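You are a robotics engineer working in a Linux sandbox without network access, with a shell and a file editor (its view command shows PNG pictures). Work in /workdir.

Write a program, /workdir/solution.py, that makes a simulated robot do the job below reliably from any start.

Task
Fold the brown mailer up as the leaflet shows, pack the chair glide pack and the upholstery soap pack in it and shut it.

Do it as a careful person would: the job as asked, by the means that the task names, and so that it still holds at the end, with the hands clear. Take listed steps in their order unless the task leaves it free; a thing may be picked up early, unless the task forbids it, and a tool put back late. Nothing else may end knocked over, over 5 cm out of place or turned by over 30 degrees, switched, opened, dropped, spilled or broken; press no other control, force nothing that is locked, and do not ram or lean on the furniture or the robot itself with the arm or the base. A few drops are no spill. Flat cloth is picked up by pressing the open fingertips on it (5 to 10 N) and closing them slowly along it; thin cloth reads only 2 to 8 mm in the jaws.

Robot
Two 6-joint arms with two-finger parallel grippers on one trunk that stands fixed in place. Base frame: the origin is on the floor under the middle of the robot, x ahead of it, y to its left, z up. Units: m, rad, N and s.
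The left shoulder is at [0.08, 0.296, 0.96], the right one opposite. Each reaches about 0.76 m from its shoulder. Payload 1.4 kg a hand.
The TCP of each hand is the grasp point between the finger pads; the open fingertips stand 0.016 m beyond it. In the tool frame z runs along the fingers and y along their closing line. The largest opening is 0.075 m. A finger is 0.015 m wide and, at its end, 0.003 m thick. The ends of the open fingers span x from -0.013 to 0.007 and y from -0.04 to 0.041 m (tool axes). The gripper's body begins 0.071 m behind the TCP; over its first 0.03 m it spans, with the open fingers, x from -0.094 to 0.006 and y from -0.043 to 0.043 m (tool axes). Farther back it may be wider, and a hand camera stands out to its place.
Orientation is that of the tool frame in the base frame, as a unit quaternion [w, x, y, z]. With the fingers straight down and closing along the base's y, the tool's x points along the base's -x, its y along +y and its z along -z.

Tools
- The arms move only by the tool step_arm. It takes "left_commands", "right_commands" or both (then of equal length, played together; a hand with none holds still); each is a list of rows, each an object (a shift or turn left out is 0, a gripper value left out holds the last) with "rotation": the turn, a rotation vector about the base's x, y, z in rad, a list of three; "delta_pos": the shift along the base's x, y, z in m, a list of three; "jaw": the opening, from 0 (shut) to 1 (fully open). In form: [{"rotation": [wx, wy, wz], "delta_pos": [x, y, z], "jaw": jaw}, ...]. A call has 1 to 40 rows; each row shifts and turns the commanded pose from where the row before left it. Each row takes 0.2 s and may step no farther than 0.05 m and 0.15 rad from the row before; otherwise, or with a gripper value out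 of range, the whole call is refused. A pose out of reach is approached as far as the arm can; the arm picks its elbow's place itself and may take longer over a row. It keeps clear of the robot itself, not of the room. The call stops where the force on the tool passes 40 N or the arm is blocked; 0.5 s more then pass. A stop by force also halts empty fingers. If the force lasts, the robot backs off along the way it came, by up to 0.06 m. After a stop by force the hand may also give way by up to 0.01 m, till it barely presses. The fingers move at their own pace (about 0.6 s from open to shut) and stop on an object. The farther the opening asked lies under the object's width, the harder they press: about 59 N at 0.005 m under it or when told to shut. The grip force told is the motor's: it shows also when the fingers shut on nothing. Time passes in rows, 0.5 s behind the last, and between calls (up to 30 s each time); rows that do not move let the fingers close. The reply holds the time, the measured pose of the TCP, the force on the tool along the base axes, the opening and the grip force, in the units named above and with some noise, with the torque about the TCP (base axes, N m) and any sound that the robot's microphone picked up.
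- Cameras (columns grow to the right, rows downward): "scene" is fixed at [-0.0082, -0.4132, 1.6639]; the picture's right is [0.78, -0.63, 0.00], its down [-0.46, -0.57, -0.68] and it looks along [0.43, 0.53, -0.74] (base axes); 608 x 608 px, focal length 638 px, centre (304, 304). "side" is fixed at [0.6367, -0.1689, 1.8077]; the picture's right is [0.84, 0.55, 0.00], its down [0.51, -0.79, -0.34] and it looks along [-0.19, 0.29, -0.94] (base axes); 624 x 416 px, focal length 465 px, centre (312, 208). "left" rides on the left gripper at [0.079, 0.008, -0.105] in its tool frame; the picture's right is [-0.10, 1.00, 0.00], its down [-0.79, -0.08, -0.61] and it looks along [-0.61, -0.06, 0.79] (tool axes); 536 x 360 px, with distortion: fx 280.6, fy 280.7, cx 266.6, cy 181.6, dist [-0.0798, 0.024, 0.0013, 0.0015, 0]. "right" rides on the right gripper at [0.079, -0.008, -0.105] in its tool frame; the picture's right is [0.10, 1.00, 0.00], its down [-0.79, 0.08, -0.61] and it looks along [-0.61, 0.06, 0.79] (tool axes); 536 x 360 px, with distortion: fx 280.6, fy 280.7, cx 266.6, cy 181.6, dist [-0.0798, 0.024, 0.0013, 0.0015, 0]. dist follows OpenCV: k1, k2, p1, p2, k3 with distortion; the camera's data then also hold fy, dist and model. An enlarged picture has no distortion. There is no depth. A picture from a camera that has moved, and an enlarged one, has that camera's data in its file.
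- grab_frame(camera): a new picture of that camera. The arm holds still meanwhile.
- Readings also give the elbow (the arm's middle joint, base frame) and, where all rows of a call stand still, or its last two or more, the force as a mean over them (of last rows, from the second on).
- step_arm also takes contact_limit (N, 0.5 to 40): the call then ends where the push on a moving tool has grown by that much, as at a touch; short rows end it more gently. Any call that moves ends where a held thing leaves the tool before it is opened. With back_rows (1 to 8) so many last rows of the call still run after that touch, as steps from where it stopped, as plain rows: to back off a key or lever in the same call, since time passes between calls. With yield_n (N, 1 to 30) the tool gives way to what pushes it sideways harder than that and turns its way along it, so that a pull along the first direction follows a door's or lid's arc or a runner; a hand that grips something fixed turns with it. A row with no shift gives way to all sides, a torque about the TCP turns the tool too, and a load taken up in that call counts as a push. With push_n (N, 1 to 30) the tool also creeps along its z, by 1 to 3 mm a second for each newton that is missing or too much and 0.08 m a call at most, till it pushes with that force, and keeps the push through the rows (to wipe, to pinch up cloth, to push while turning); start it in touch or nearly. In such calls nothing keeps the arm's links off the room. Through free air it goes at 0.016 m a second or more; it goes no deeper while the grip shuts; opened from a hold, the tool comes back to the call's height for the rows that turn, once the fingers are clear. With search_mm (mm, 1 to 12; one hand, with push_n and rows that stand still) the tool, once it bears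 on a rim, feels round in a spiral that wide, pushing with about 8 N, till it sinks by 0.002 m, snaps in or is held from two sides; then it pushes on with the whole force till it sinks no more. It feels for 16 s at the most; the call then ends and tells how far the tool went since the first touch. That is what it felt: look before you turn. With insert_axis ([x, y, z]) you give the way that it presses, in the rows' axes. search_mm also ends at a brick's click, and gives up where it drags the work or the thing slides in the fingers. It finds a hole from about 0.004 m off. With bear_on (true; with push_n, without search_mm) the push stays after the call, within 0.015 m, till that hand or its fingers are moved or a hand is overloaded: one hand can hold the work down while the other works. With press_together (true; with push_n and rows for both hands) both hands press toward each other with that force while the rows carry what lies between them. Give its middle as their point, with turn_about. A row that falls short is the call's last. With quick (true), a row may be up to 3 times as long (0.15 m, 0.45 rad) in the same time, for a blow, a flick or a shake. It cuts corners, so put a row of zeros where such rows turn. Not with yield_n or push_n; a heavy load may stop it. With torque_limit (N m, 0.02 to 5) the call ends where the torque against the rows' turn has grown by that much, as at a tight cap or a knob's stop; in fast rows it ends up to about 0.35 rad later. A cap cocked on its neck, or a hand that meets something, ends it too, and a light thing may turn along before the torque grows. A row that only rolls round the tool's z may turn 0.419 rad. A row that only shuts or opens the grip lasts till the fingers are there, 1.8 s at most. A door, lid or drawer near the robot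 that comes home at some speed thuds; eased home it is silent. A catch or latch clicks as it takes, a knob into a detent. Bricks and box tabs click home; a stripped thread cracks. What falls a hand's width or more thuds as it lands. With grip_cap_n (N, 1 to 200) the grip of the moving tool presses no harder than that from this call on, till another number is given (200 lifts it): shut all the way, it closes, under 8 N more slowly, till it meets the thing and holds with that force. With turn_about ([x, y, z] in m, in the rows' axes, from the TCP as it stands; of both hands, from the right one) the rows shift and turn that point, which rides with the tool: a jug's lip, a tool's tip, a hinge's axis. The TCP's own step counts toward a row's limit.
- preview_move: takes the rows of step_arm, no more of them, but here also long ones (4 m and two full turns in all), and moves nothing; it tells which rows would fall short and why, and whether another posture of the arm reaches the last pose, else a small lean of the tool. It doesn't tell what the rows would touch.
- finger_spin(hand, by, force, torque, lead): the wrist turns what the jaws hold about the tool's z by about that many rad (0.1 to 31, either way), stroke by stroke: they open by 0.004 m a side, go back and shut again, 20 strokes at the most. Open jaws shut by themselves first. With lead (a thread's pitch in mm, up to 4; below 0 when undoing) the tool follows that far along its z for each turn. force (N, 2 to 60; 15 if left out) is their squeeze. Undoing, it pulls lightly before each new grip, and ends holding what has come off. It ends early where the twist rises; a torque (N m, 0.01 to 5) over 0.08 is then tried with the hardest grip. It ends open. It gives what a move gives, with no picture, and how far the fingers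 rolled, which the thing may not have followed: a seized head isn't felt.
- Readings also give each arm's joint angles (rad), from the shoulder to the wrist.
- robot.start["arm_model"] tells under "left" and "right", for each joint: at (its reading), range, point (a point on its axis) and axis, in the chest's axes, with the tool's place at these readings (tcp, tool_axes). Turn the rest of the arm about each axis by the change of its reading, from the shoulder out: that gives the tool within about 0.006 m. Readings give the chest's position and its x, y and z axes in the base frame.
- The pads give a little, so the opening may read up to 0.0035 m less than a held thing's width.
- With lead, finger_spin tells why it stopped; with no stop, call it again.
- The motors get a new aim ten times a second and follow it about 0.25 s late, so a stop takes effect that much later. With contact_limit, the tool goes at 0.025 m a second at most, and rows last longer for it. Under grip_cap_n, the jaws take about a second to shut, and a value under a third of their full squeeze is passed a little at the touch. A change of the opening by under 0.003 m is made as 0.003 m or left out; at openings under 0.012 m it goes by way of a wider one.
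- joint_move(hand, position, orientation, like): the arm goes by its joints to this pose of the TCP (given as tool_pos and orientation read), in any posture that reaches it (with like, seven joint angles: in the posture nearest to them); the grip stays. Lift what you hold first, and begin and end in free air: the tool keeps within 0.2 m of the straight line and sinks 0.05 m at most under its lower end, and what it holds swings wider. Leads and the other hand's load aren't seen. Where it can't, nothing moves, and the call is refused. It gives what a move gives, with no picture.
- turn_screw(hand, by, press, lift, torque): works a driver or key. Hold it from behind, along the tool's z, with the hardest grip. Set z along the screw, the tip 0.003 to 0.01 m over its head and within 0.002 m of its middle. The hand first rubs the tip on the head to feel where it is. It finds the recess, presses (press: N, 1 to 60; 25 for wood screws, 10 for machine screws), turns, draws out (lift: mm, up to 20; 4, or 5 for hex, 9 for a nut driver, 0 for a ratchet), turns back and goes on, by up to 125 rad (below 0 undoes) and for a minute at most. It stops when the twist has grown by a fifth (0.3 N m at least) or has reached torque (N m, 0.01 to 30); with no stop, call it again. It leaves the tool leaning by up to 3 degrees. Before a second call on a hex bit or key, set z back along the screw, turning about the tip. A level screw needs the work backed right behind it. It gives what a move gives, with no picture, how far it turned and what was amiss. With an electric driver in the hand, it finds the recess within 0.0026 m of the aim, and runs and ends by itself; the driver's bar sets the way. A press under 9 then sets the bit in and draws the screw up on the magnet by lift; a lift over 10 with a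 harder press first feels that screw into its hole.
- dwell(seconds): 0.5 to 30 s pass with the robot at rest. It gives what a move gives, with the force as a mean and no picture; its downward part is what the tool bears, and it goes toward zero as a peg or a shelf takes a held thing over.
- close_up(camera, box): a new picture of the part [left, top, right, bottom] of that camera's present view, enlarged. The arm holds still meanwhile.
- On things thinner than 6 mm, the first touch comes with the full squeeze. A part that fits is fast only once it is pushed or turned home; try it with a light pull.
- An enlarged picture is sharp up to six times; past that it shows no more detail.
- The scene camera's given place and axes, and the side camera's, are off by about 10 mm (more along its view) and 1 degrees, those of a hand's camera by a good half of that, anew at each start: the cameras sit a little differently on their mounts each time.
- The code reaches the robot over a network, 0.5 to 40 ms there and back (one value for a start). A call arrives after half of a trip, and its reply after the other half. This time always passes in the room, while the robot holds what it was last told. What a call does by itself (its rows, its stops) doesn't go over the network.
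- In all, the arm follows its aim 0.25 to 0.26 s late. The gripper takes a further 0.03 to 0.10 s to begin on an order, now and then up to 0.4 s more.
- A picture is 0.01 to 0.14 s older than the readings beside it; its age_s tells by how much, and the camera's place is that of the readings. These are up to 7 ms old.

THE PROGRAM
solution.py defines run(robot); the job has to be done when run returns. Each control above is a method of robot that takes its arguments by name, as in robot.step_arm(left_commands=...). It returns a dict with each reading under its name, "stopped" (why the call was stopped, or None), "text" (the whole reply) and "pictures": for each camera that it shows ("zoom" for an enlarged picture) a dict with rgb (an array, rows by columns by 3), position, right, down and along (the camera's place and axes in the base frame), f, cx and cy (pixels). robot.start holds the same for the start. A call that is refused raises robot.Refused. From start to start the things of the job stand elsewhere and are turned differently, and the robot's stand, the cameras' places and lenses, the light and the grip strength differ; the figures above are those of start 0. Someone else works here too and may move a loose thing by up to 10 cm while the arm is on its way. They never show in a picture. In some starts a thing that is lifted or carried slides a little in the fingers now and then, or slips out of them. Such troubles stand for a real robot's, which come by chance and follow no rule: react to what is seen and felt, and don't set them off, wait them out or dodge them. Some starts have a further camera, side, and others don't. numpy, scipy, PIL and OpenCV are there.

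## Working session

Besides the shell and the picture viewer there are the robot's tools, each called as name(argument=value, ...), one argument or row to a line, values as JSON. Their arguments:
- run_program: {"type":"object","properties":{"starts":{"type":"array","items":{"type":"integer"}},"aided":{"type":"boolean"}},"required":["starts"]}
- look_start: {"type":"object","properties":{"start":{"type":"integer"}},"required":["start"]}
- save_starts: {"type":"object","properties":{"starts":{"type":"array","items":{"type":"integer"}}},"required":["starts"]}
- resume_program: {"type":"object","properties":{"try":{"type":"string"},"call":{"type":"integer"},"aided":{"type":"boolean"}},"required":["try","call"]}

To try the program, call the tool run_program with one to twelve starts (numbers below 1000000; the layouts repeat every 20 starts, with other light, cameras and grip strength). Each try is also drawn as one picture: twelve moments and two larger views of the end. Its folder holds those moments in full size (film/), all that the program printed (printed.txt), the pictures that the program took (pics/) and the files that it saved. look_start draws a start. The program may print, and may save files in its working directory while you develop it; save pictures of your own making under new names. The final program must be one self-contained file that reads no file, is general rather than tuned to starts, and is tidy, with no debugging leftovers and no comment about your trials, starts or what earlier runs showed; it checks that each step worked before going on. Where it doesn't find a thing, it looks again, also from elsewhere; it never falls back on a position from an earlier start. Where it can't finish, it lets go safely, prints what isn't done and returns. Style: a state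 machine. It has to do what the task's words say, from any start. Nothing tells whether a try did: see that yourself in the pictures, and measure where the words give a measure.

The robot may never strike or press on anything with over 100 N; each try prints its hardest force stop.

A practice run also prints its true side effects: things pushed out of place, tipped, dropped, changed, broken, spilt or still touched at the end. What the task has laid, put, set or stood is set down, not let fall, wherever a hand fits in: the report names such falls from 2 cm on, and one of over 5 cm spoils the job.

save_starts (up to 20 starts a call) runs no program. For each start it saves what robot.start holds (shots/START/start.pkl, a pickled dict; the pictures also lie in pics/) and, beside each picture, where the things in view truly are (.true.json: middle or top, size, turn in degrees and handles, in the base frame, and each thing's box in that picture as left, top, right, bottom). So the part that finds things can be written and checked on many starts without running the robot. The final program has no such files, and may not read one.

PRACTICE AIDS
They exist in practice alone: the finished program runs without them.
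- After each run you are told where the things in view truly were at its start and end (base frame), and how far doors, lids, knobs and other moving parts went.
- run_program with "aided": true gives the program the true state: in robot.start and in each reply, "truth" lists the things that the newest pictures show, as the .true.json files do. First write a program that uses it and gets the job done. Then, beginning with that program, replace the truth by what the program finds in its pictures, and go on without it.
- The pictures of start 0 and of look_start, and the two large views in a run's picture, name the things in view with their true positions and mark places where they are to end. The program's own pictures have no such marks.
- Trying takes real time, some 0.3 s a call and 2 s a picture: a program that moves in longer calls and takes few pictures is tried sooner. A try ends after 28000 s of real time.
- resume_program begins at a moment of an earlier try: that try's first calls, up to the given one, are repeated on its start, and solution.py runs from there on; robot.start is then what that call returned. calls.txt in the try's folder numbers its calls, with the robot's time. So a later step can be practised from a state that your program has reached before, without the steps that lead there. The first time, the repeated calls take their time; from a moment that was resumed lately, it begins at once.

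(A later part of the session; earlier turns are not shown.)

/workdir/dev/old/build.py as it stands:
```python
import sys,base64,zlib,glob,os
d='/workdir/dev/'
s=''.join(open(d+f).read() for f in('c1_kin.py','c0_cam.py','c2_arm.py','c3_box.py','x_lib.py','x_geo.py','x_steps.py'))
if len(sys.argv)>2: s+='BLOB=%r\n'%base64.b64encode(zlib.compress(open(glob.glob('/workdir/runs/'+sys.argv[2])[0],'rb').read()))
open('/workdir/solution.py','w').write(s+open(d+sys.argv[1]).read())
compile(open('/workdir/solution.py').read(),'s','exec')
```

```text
  pack [ 0.572 -0.205] -31 fit0.96 32 err(4,-2,0) y2
  inside True fit0.95 (-43,-1,12) y87  true(-42,3,12) y89
  look58 428/540 moved(-0,0)y0.0  | err(0,0)y-0.2 
[20] pack the upholstery soap pack call 295 t911
  pack [ 0.555 -0.025] -87 fit0.89 32 err(-0,4,0) y-0
  pack [ 0.55  -0.025] -88 fit0.91 32 err(-0,-1,0) y-1
  inside True fit0.96 (26,-0,12) y92  true(24,4,12) y91
  look64 454/552 moved(0,1)y-0.2  | err(0,1)y-0.3 
[21] fold the left wing call 313 t953
  pinch 8.6 (-1,-3,1)
  look65 248/297 moved(6,3)y-1.3 lw=-7 | err(2,-2)y-0.5 tilt1 lw:0
  look66 240/295 moved(5,-1)y-0.2 lw=47 | err(3,-3)y0.2 lw:43
[21] fold the left wing call 327 t1004
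  look67 270/340 moved(-0,2)y-0.5 lw=90 | err(2,-2)y-0.3 lw:88
[22] fold the tuck flap call 335 t1038
  look68 494/595 moved(-2,1)y-0.2  | err(0,0)y0.5 
  pinch 8.6 (2,2,0)
  look69 212/323 moved(2,-2)y1.2  | err(-5,-2)y1.2 tilt3 lw:82
  pinch 1.9 (2,-0,2)
  look70 240/332 moved(-6,1)y-0.2 T=57 | err(-1,-2)y0.0 tilt1 lw:82
[23] fold the right wing call 354 t1105
  look71 248/344 moved(-1,0)y0.5 T=50 rw=94 | err(-2,-2)y0.5 tilt1 rw:89 lw:82
[24] shut the lid call 362 t1142
  look72 519/616 moved(2,1)y-0.3 T=54 | err(0,-1)y0.2 lw:82
  look73 566/628 moved(0,-0)y0.2 L=87 | err(0,0)y0.4 
[25] press the lid home call 406 t1240
  look74 549/612 moved(0,-0)y0.1 L=86 | err(1,-1)y-0.4 
RESULT []
end L:92 T:88 rw:89 lw:89
calls 413 t1272 real 1670

start 86: the program ran to its end; ended at 1172 s after 382 calls; force stops 0; side effects: none; picture: runs/116_start86/film.png
truly, at the start (base frame, m): brown mailer middle [0.311, 0.258, 0.741], turned -100.0 degrees; chair glide pack middle [0.517, -0.069, 0.749], turned 130.0 degrees; brown mailer inside top [0.315, 0.258, 0.743], turned -100.0 degrees; upholstery soap pack middle [0.504, -0.188, 0.749], turned 93.0 degrees; brown mailer back wall middle [0.398, 0.244, 0.741], turned to -0.0 degrees (shut 90.0, open 0.0); brown mailer right outer wall middle [0.29, 0.135, 0.741], turned to -0.0 degrees (shut 90.0, open 0.0); brown mailer right back ear middle [0.377, 0.131, 0.741], turned to 0.0 degrees (shut 90.0, open 0.0); brown mailer front wall middle [0.224, 0.273, 0.741], turned to 0.0 degrees (shut 90.0, open 0.0); brown mailer right wall top middle [0.284, 0.101, 0.741], turned to 0.0 degrees (shut 90.0, open 0.0); brown mailer right front ear middle [0.206, 0.16, 0.741], turned to -0.0 degrees (shut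 90.0, open 0.0); brown mailer lid middle [0.483, 0.229, 0.741], turned to -0.0 degrees (shut 90.0, open 0.0); brown mailer left outer wall middle [0.332, 0.382, 0.741], turned to -0.0 degrees (shut 90.0, open 0.0); brown mailer left back ear middle [0.415, 0.357, 0.741], turned to 0.0 degrees (shut 90.0, open 0.0); brown mailer right inner wall middle [0.278, 0.067, 0.741], turned to 0.0 degrees (shut 90.0, open 0.0); brown mailer right lid wing middle [0.466, 0.125, 0.741], turned to 0.0 degrees (shut 90.0, open 0.0); brown mailer left front ear middle [0.245, 0.386, 0.741], turned to -0.0 degrees (shut 90.0, open 0.0)
truly, at the end (base frame, m): brown mailer middle [0.431, 0.171, 0.741], turned -89.0 degrees; chair glide pack middle [0.435, 0.215, 0.752], turned 2.0 degrees; upholstery soap pack middle [0.432, 0.146, 0.752], turned 1.0 degrees; brown mailer left wall top middle [0.429, 0.262, 0.805], turned to 85.8 degrees (shut 90.0, open 0.0); brown mailer right wall top middle [0.432, 0.081, 0.805], turned to 87.4 degrees (shut 90.0, open 0.0); brown mailer left outer wall middle [0.429, 0.265, 0.773], turned to 89.6 degrees (shut 90.0, open 0.0); brown mailer left front ear middle [0.397, 0.261, 0.772], turned to 89.5 degrees (shut 90.0, open 0.0); brown mailer right outer wall middle [0.432, 0.078, 0.773], turned to 89.6 degrees (shut 90.0, open 0.0); brown mailer left lid wing middle [0.43, 0.254, 0.779], turned to 89.1 degrees (shut 90.0, open 0.0); brown mailer left inner wall middle [0.429, 0.258, 0.774], turned to 93.5 degrees (shut 90.0, open 0.0); brown mailer right lid wing middle [0.433, 0.09, 0.779], turned to 90.0 degrees (shut 90.0, open 0.0); brown mailer right inner wall middle [0.432, 0.085, 0.774], turned to 91.9 degrees (shut 90.0, open 0.0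); brown mailer left back ear middle [0.46, 0.262, 0.771], turned to 89.5 degrees (shut 90.0, open 0.0); brown mailer right back ear middle [0.463, 0.082, 0.771], turned to 90.0 degrees (shut 90.0, open 0.0); teal lint roller middle [0.4, 0.555, 0.832], turned -90.0 degrees; brown mailer lid middle [0.431, 0.171, 0.802], turned to 91.3 degrees (shut 90.0, open 0.0)
truly, parts that move: brown mailer back wall turns from 90 (shut) to 0 (open) degrees: -0 at the start, -0.5 to 139.9 on the way, 91.1 at the end; brown mailer right outer wall turns from 90 (shut) to 0 (open) degrees: -0 at the start, -0 to 90.5 on the way, 89.6 at the end; brown mailer right back ear turns from 90 (shut) to 0 (open) degrees: 0 at the start, -7.8 to 162 on the way, 90 at the end; brown mailer front wall turns from 90 (shut) to 0 (open) degrees: 0 at the start, 0 to 90.7 on the way, 89.3 at the end; brown mailer right wall top turns from 90 (shut) to 0 (open) degrees: 0 at the start, -0.1 to 157.2 on the way, 87.4 at the end; brown mailer right front ear turns from 90 (shut) to 0 (open) degrees: -0 at the start, -0 to 156.5 on the way, 89.8 at the end; brown mailer lid turns from 90 (shut) to 0 (open) degrees: -0 at the start, -13.3 to 91.3 on the way, 91.3 at the end; brown mailer left outer wall turns from 90 (shut) to 0 (open) degrees: -0 at the start, -0.3 to 89.8 on the way, 89.6 at the end
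y0.1 lt=65 li=35 | err(-0,0)y0.6 rfe:1 lt:94 li:2
[12] stand the back wall up for the left wall call 171 t550
  look39 334/387 moved(2,1)y-1.2 B=81 lt=54 li=44 | err(1,0)y0.4 B:82 rfe:1 lt:94 li:2
[13] lock the left wall call 178 t571
  stop stopped in row 5 (left hand): the held thing left the tool; the commanded pose is now the measured one
  heard click, click
  look40 288/362 moved(5,2)y0.3  | err(-0,0)y0.6 
[14] fold the right back ear call 195 t615
  ! right row 1 (row 1: the arm can't take that pose from this posture; short by 0.0 m and 0.052 rad
  look41 574/665 moved(4,-5)y-0.3  | err(-1,1)y0.4 
  pinch 2.1 (-0,1,1)
  look42 298/350 moved(2,3)y0.2  | err(-1,-0)y0.5 
  look43 311/356 moved(-1,1)y0.2 rbe=101 rw=1 | err(-2,0)y0.6 rw:-0
[15] fold the right front ear call 216 t681
  look44 284/334 moved(0,0)y-0.3 rfe=97 | err(-2,0)y0.4 rfe:94
[16] fold the right flap call 224 t714
  look45 275/314 moved(-0,0)y-0.1 rt=76 ri=29 | err(-1,1)y0.3 ri:2
[18] lock the right wall call 232 t746
  heard click, click
  look46 211/266 moved(-2,1)y0.3  | err(-2,0)y0.6 
[19] pack the chair glide pack call 247 t786
  look49 473/583 moved(-1,-1)y0.4  | err(-1,2)y0.6 
  pack [ 0.512 -0.07 ] -48 fit0.90 22 err(0,4,0) y2
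  pack [ 0.511 -0.069] -50 fit0.92 27 err(-2,5,0) y0
  inside True fit0.94 (-41,2,12) y94  true(-42,4,12) y92
  look55 513/597 moved(-2,3)y-0.0  | err(-2,2)y0.5 
[20] pack the upholstery soap pack call 272 t850
  pack [ 0.503 -0.188] -84 fit0.74 32 err(-3,8,0) y3
  pack [ 0.499 -0.185] -85 fit0.86 32 err(-6,5,0) y2
  inside True fit0.98 (28,-6,12) y90  true(27,-1,12) y90
  look61 516/599 moved(0,0)y-0.0  | err(-2,3)y0.5 
[21] fold the left wing call 290 t892
  pinch 8.8 (-2,1,4)
  look62 272/312 moved(7,1)y-0.8  | err(0,-1)y0.4 
  look63 270/341 moved(1,2)y-0.4 lw=93 | err(-0,1)y-0.0 lw:89
[22] fold the tuck flap call 304 t942
  look64 517/607 moved(-2,1)y0.3  | err(-2,2)y0.2 
  pinch 8.6 (0,-0,1)
  look65 221/324 moved(-0,-2)y0.8  | err(-6,-2)y1.0 tilt2 lw:83
  pinch 1.9 (1,4,4)
  look66 266/309 moved(-4,1)y0.4 T=57 | err(-3,-1)y0.4 tilt1 lw:83
[23] fold the right wing call 323 t1005
  look67 278/341 moved(-0,-0)y0.0 rw=94 | err(-3,-0)y0.4 tilt1 rw:90 lw:83
[24] shut the lid call 331 t1041
  look68 500/628 moved(0,2)y-0.4 lw=86 | err(-3,1)y-0.0 
  look69 552/613 moved(1,-1)y0.3 L=86 | err(-0,2)y0.2 
[25] press the lid home call 375 t1140
  look70 554/607 moved(-1,-0)y0.1 L=86 | err(-2,0)y0.4 
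RESULT []
end L:91 T:88 rw:90 lw:89
calls 382 t1172 real 1646

start 87: the program ran to its end; ended at 1148 s after 372 calls; force stops 0; side effects: none; picture: runs/116_start87/film.png
truly, at the start (base frame, m): brown mailer middle [0.466, 0.191, 0.741], turned -80.0 degrees; chair glide pack middle [0.639, -0.245, 0.749], turned 55.0 degrees; brown mailer inside top [0.47, 0.191, 0.743], turned -80.0 degrees; upholstery soap pack middle [0.63, -0.115, 0.749], turned 68.0 degrees; brown mailer front wall middle [0.379, 0.176, 0.741], turned to 0.0 degrees (shut 90.0, open 0.0); brown mailer left front ear middle [0.361, 0.289, 0.741], turned to -0.0 degrees (shut 90.0, open 0.0); brown mailer left outer wall middle [0.445, 0.314, 0.741], turned to -0.0 degrees (shut 90.0, open 0.0); brown mailer right front ear middle [0.4, 0.063, 0.741], turned to -0.0 degrees (shut 90.0, open 0.0); brown mailer left wall top middle [0.439, 0.348, 0.741], turned to 0.0 degrees (shut 90.0, open 0.0); brown mailer left inner wall middle [0.433, 0.382, 0.741], turned to 0.0 degrees (shut 90.0, open 0.0); brown mailer right outer wall middle [0.487, 0.067, 0.741], turned to -0.0 degrees (shut 90.0, open 0.0); brown mailer back wall middle [0.553, 0.205, 0.741], turned to -0.0 degrees (shut 90.0, open 0.0); brown mailer left back ear middle [0.532, 0.318, 0.741], turned to 0.0 degrees (shut 90.0, open 0.0); brown mailer right wall top middle [0.493, 0.033, 0.741], turned to 0.0 degrees (shut 90.0, open 0.0); brown mailer right back ear middle [0.57, 0.092, 0.741], turned to 0.0 degrees (shut 90.0, open 0.0); brown mailer right inner wall middle [0.498, -0.001, 0.741], turned to 0.0 degrees (shut 90.0, open 0.0)
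truly, at the end (base frame, m): brown mailer middle [0.44, 0.067, 0.741], turned -89.0 degrees; chair glide pack middle [0.438, 0.106, 0.752], turned 2.0 degrees; brown mailer inside top [0.444, 0.067, 0.743], turned -89.0 degrees; upholstery soap pack middle [0.442, 0.04, 0.752], turned 2.0 degrees; brown mailer right wall top middle [0.441, -0.023, 0.805], turned to 89.9 degrees (shut 90.0, open 0.0); brown mailer left wall top middle [0.438, 0.157, 0.805], turned to 84.6 degrees (shut 90.0, open 0.0); brown mailer right outer wall middle [0.441, -0.027, 0.773], turned to 89.6 degrees (shut 90.0, open 0.0); brown mailer left outer wall middle [0.438, 0.16, 0.773], turned to 89.6 degrees (shut 90.0, open 0.0); brown mailer left front ear middle [0.406, 0.156, 0.772], turned to 89.5 degrees (shut 90.0, open 0.0); brown mailer right front ear middle [0.409, -0.024, 0.772], turned to 89.9 degrees (shut 90.0, open 0.0); brown mailer right lid wing middle [0.442, -0.016, 0.779], turned to 89.1 degrees (shut 90.0, open 0.0); brown mailer left lid wing middle [0.439, 0.149, 0.779], turned to 89.1 degrees (shut 90.0, open 0.0); brown mailer right inner wall middle [0.441, -0.02, 0.774], turned to 90.3 degrees (shut 90.0, open 0.0); brown mailer left inner wall middle [0.438, 0.153, 0.774], turned to 94.7 degrees (shut 90.0, open 0.0); brown mailer right back ear middle [0.472, -0.023, 0.771], turned to 90.0 degrees (shut 90.0, open 0.0); brown mailer left back ear middle [0.469, 0.157, 0.771], turned to 89.5 degrees (shut 90.0, open 0.0)
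truly, parts that move: brown mailer front wall turns from 90 (shut) to 0 (open) degrees: 0 at the start, 0 to 90.9 on the way, 89.4 at the end; brown mailer left front ear turns from 90 (shut) to 0 (open) degrees: -0 at the start, -0 to 158.4 on the way, 89.5 at the end; brown mailer left outer wall turns from 90 (shut) to 0 (open) degrees: -0 at the start, -0.2 to 89.9 on the way, 89.6 at the end; brown mailer right front ear turns from 90 (shut) to 0 (open) degrees: -0 at the start, -0 to 157.6 on the way, 89.9 at the end; brown mailer left wall top turns from 90 (shut) to 0 (open) degrees: 0 at the start, 0 to 156.9 on the way, 84.6 at the end; brown mailer left inner wall turns from 90 (shut) to 0 (open) degrees: 0 at the start, -1.3 to 109.9 on the way, 94.7 at the end; brown mailer right outer wall turns from 90 (shut) to 0 (open) degrees: -0 at the start, -0 to 90.5 on the way, 89.6 at the end; brown mailer back wall turns from 90 (shut) to 0 (open) degrees: -0 at the start, -0.7 to 140 on the way, 91 at the end
=29 | err(3,-2)y0.0 rfe:1 ri:1 lt:94 li:2
[12] stand the back wall up for the left wall call 163 t530
  look38 291/356 moved(1,1)y-0.5 B=82 lt=65 li=33 | err(3,-2)y-0.5 B:82 rfe:1 lt:94 li:2
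[13] lock the left wall call 170 t552
  stop stopped in row 6 (left hand): the held thing left the tool; the commanded pose is now the measured one
  heard click, click
  look39 239/319 moved(5,2)y-0.5  | err(1,-0)y-0.0 rfe:1
[14] fold the right back ear call 187 t598
  look40 537/638 moved(-0,0)y-0.2 rt=54 ri=-8 | err(0,-0)y-0.2 rt:47 ri:1
  pinch 2.2 (-0,2,2)
  look41 306/387 moved(3,3)y-0.7 T=-10 lw=-5 | err(-1,-1)y0.5 ri:1 lw:0
  look42 331/391 moved(-1,-0)y0.3 rbe=103 rw=1 | err(-0,-0)y-0.3 rw:0 ri:1
[15] fold the right front ear call 207 t665
  look43 306/383 moved(-0,-1)y-0.2 rfe=99 | err(0,-1)y0.5 rfe:94 ri:1
[16] fold the right flap call 215 t700
  look44 304/367 moved(-0,-0)y-0.0 rt=114 ri=-17 | err(0,-1)y-0.5 rfe:94 ri:2
[18] lock the right wall call 223 t733
  heard click, click
  look45 218/276 moved(-4,0)y1.2  | err(-1,0)y-0.4 
[19] pack the chair glide pack call 238 t774
  look48 487/581 moved(-0,1)y0.3  | err(-0,-0)y0.5 
  pack [ 0.63  -0.249] -127 fit0.94 32 err(-0,5,0) y-2
  pack [ 0.631 -0.244] -126 fit0.96 32 err(-5,3,0) y-1
  inside True fit0.92 (-40,0,12) y93  true(-41,1,12) y92
  look54 502/586 moved(-1,1)y-0.1  | err(0,0)y0.4 
[20] pack the upholstery soap pack call 263 t832
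  pack [ 0.621 -0.114] -112 fit0.78 32 err(-4,3,0) y0
  pack [ 0.621 -0.111] -112 fit0.91 32 err(-6,2,0) y0
  inside True fit0.97 (27,1,12) y90  true(25,1,12) y91
  look60 470/583 moved(-0,1)y-0.1  | err(0,1)y0.3 
[21] fold the left wing call 281 t874
  pinch 8.8 (-0,-2,2)
  look61 233/321 moved(3,-2)y-0.8 T=4 | err(4,-4)y-0.7 tilt2 
  look62 273/349 moved(5,1)y-0.1 lw=91 | err(4,-1)y0.2 tilt1 lw:87
[22] fold the tuck flap call 294 t921
  look63 474/601 moved(-3,2)y0.5  | err(-0,0)y0.6 
  pinch 8.8 (-1,-2,1)
  look64 248/299 moved(1,-1)y-0.1  | err(-2,-1)y0.0 tilt2 lw:84
  pinch 2.1 (0,1,2)
  look65 258/298 moved(-6,2)y0.9 T=57 | err(-1,-1)y0.9 tilt1 lw:84
[23] fold the right wing call 313 t985
  look66 292/336 moved(-1,1)y0.3 rw=92 | err(-2,-1)y0.2 tilt1 rw:89 lw:84
[24] shut the lid call 321 t1018
  look67 548/634 moved(1,1)y-0.3  | err(-1,-0)y-0.1 
  look68 528/606 moved(1,-1)y-0.0 L=86 | err(0,0)y-0.1 rt:90
[25] press the lid home call 365 t1116
  look69 534/616 moved(0,0)y0.2 L=86 | err(0,-1)y0.1 rt:90 ri:90
RESULT []
end L:91 T:88 rw:89 lw:89
calls 372 t1148 real 1592

start 95: the program ran to its end; ended at 1155 s after 374 calls; force stops 0; side effects: none; picture: runs/116_start95/film.png
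truly, at the start (base frame, m): brown mailer middle [0.37, 0.292, 0.742], turned -54.0 degrees; chair glide pack middle [0.593, -0.093, 0.749], turned 78.0 degrees; brown mailer inside top [0.373, 0.295, 0.743], turned -54.0 degrees; upholstery soap pack middle [0.514, -0.017, 0.749], turned -94.0 degrees; brown mailer left front ear middle [0.232, 0.335, 0.742], turned to -0.0 degrees (shut 90.0, open 0.0); brown mailer front wall middle [0.298, 0.241, 0.742], turned to 0.0 degrees (shut 90.0, open 0.0); brown mailer left outer wall middle [0.296, 0.394, 0.742], turned to -0.0 degrees (shut 90.0, open 0.0); brown mailer left wall top middle [0.276, 0.422, 0.742], turned to 0.0 degrees (shut 90.0, open 0.0); brown mailer left inner wall middle [0.256, 0.45, 0.742], turned to 0.0 degrees (shut 90.0, open 0.0); brown mailer left back ear middle [0.372, 0.436, 0.742], turned to 0.0 degrees (shut 90.0, open 0.0); brown mailer back wall middle [0.441, 0.344, 0.742], turned to 0.0 degrees (shut 90.0, open 0.0); brown mailer right front ear middle [0.367, 0.148, 0.742], turned to 0.0 degrees (shut 90.0, open 0.0); brown mailer right outer wall middle [0.443, 0.191, 0.742], turned to 0.0 degrees (shut 90.0, open 0.0); white tray middle [0.335, -0.135, 0.752], turned -90.0 degrees; brown mailer right back ear middle [0.507, 0.25, 0.742], turned to -0.0 degrees (shut 90.0, open 0.0); brown mailer right wall top middle [0.463, 0.163, 0.742], turned to -0.0 degrees (shut 90.0, open 0.0)
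truly, at the end (base frame, m): brown mailer middle [0.434, 0.168, 0.741], turned -88.0 degrees; chair glide pack middle [0.433, 0.211, 0.752], turned 4.0 degrees; brown mailer inside top [0.438, 0.168, 0.743], turned -88.0 degrees; upholstery soap pack middle [0.435, 0.143, 0.752], turned -179.0 degrees; brown mailer right wall top middle [0.438, 0.078, 0.804], turned to 94.8 degrees (shut 90.0, open 0.0); brown mailer left wall top middle [0.431, 0.258, 0.805], turned to 87.1 degrees (shut 90.0, open 0.0); brown mailer right outer wall middle [0.438, 0.074, 0.773], turned to 89.6 degrees (shut 90.0, open 0.0); brown mailer left outer wall middle [0.431, 0.261, 0.773], turned to 89.6 degrees (shut 90.0, open 0.0); brown mailer right front ear middle [0.406, 0.076, 0.772], turned to 89.5 degrees (shut 90.0, open 0.0); brown mailer left front ear middle [0.399, 0.257, 0.772], turned to 89.5 degrees (shut 90.0, open 0.0); brown mailer right inner wall middle [0.437, 0.081, 0.773], turned to 85.4 degrees (shut 90.0, open 0.0); brown mailer right lid wing middle [0.438, 0.087, 0.779], turned to 92.2 degrees (shut 90.0, open 0.0); brown mailer left lid wing middle [0.432, 0.25, 0.779], turned to 89.1 degrees (shut 90.0, open 0.0); brown mailer left inner wall middle [0.431, 0.254, 0.774], turned to 92.2 degrees (shut 90.0, open 0.0); brown mailer right back ear middle [0.468, 0.079, 0.771], turned to 89.5 degrees (shut 90.0, open 0.0); brown mailer left back ear middle [0.462, 0.259, 0.771], turned to 89.5 degrees (shut 90.0, open 0.0)
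truly, parts that move: brown mailer left front ear turns from 90 (shut) to 0 (open) degrees: -0 at the start, -0 to 164 on the way, 89.5 at the end; brown mailer front wall turns from 90 (shut) to 0 (open) degrees: 0 at the start, 0 to 91.1 on the way, 89.3 at the end; brown mailer left outer wall turns from 90 (shut) to 0 (open) degrees: -0 at the start, -0.3 to 89.9 on the way, 89.6 at the end; brown mailer left wall top turns from 90 (shut) to 0 (open) degrees: 0 at the start, 0 to 156.9 on the way, 87.1 at the end; brown mailer left inner wall turns from 90 (shut) to 0 (open) degrees: 0 at the start, -1.1 to 109.5 on the way, 92.2 at the end; brown mailer left back ear turns from 90 (shut) to 0 (open) degrees: 0 at the start, -8.2 to 157.5 on the way, 89.5 at the end; brown mailer back wall turns from 90 (shut) to 0 (open) degrees: 0 at the start, -0.6 to 140.1 on the way, 91.1 at the end; brown mailer right front ear turns from 90 (shut) to 0 (open) degrees: 0 at the start, 0 to 168.2 on the way, 89.5 at the end
(2,-2)y-0.4 rfe:1 rt:47 ri:1 lt:94
[12] stand the back wall up for the left wall call 164 t536
  look38 298/339 moved(1,-0)y-0.3 B=82 lt=66 li=32 | err(2,-3)y-0.7 B:82 rfe:1 rt:47 ri:1 lt:94 li:2
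[13] lock the left wall call 171 t558
  stop stopped in row 6 (left hand): the held thing left the tool; the commanded pose is now the measured one
  heard click, click
  look39 226/297 moved(7,-3)y0.3 lw=-4 | err(2,-4)y-0.3 rt:47 ri:1
[14] fold the right back ear call 188 t603
  look40 545/642 moved(-3,3)y0.1 rt=41 ri=5 | err(1,-1)y-0.3 rt:47
  pinch 2.1 (-1,3,0)
  look41 282/319 moved(2,3)y1.0 rt=50 ri=-4 | err(1,-2)y-0.2 
  look42 294/343 moved(-2,-1)y-0.3 rbe=103 rw=1 | err(-0,-3)y-0.5 rw:-0 ri:1
[15] fold the right front ear call 208 t668
  look43 276/328 moved(1,1)y-0.5 rfe=101 | err(1,-2)y-0.0 rfe:101 rt:47 ri:1
[16] fold the right flap call 216 t701
  look44 291/328 moved(-1,0)y0.1 rt=113 ri=-16 | err(-1,-1)y0.0 rt:94 ri:2
[18] lock the right wall call 224 t734
  heard click, click
  look45 225/287 moved(-5,2)y1.4  | err(-1,-1)y-0.5 
[19] pack the chair glide pack call 239 t774
  look48 459/588 moved(3,2)y-0.4  | err(0,0)y0.1 
  pack [ 0.587 -0.097] -101 fit0.92 32 err(3,3,0) y0
  pack [ 0.587 -0.093] -104 fit0.95 32 err(-1,2,0) y-2
  inside True fit0.96 (-39,-0,12) y92  true(-41,2,12) y92
  look54 477/588 moved(0,2)y-0.0  | err(-0,-0)y0.1 
[20] pack the upholstery soap pack call 264 t834
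  pack [ 0.519 -0.019] 73 fit0.40 32 err(1,0,0) y-0
  pack [ 0.518 -0.02 ] 73 fit0.90 32 err(-0,1,0) y-0
  inside True fit0.84 (26,0,12) y92  true(26,2,12) y91
  look60 461/569 moved(1,1)y1.2  | err(0,-0)y-0.7 
[21] fold the left wing call 282 t876
  pinch 8.8 (-2,-1,2)
  look61 252/304 moved(6,2)y-0.9  | err(3,-3)y-0.4 
  look62 268/325 moved(1,-0)y-0.4 lw=94 | err(3,-3)y-0.9 lw:91
[22] fold the tuck flap call 296 t925
  look63 492/602 moved(-1,2)y0.3  | err(1,-1)y-0.5 
  pinch 8.7 (-0,1,1)
  look64 200/313 moved(-1,-0)y1.0  | err(-3,-3)y0.8 tilt2 lw:82
  pinch 2.1 (1,1,2)
  look65 255/308 moved(-5,-1)y0.3 T=57 | err(-2,-3)y0.1 tilt1 lw:82
[23] fold the right wing call 315 t990
  look66 276/331 moved(1,0)y0.1 rw=98 | err(-1,-3)y0.2 tilt1 rw:92 lw:82
[24] shut the lid call 323 t1024
  look67 541/628 moved(1,1)y-0.3 lw=84 | err(-0,-2)y-0.0 
  look68 545/615 moved(-0,-1)y0.8 L=87 | err(1,-0)y-0.3 rt:95 ri:86
[25] press the lid home call 367 t1122
  look69 581/632 moved(0,-1)y0.1 L=92 | err(1,-1)y-0.2 rt:95 ri:85
RESULT []
end L:91 T:88 rw:92 lw:89
calls 374 t1155 real 1577
```

```bash
cd /workdir/dev; ls; wc -l c*.py d_dev.py; cat build.py
```

```text
an.py
base.py
build.py
c0_cam.py
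c1_kin.py
c2_arm.py
c3_box.py
c4_see.py
c5_pack.py
c6_hands.py
c7_job.py
c8_run.py
c_head.py
d_dev.py
dr.sh
dry.py
e.py
ed.py
errs.pkl
errs.py
fitcol.py
lay.py
layouts.pkl
lib.py
lk.py
m.sh
mont.py
old
opt.py
pk.py
plot.py
prev.pkl
rect.py
stats.py
t.py
t1.py
t2.py
t3.py
t4.py
t5.py
t_ear.py
ta.py
x1.py
x2.py
x3.py
x3a.py
x4.py
   101 c0_cam.py
   151 c1_kin.py
   304 c2_arm.py
   109 c3_box.py
   274 c4_see.py
    82 c5_pack.py
   219 c6_hands.py
   827 c7_job.py
    10 c8_run.py
     7 c_head.py
   105 d_dev.py
  2189 total
import sys,base64,zlib,glob,os
"build.py final | build.py [state=glob] [CHEAT=1] [STOP=n] [LOUD=a,b] [RECOVER=1]"
d='/workdir/dev/'
s=''.join(open(d+f).read() for f in('c1_kin.py','c0_cam.py','c2_arm.py','c3_box.py','c4_see.py','c5_pack.py','c6_hands.py','c7_job.py'))
if sys.argv[1:]==['final']: s=open(d+'c_head.py').read()+s.replace('        job.enter(state, index)\n','').replace(': {tip} {q}','').replace('states, index=0):','states):').replace('    names = [state.name for state in states]','    names, index = [state.name for state in states], 0')+open(d+'c8_run.py').read()
else:
    o=dict(a.split('=') for a in sys.argv[1:]);s+=open(d+'d_dev.py').read()
    blob=base64.b64encode(zlib.compress(open(glob.glob('/workdir/runs/'+o['state'])[0],'rb').read())) if 'state' in o else None
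    s+=f"DRY=False;CHEAT={o.get('CHEAT',0)};STOP={o.get('STOP',99)};RECOVER={o.get('RECOVER',0)};LOUD={[w for w in o.get('LOUD','').split(',') if w]}\nBLOB={blob!r}\n"
if 'X' in locals().get('o',{}): s+=open(d+o['X']).read()
open('/workdir/solution.py','w').write(s);compile(s,'s','exec')
```

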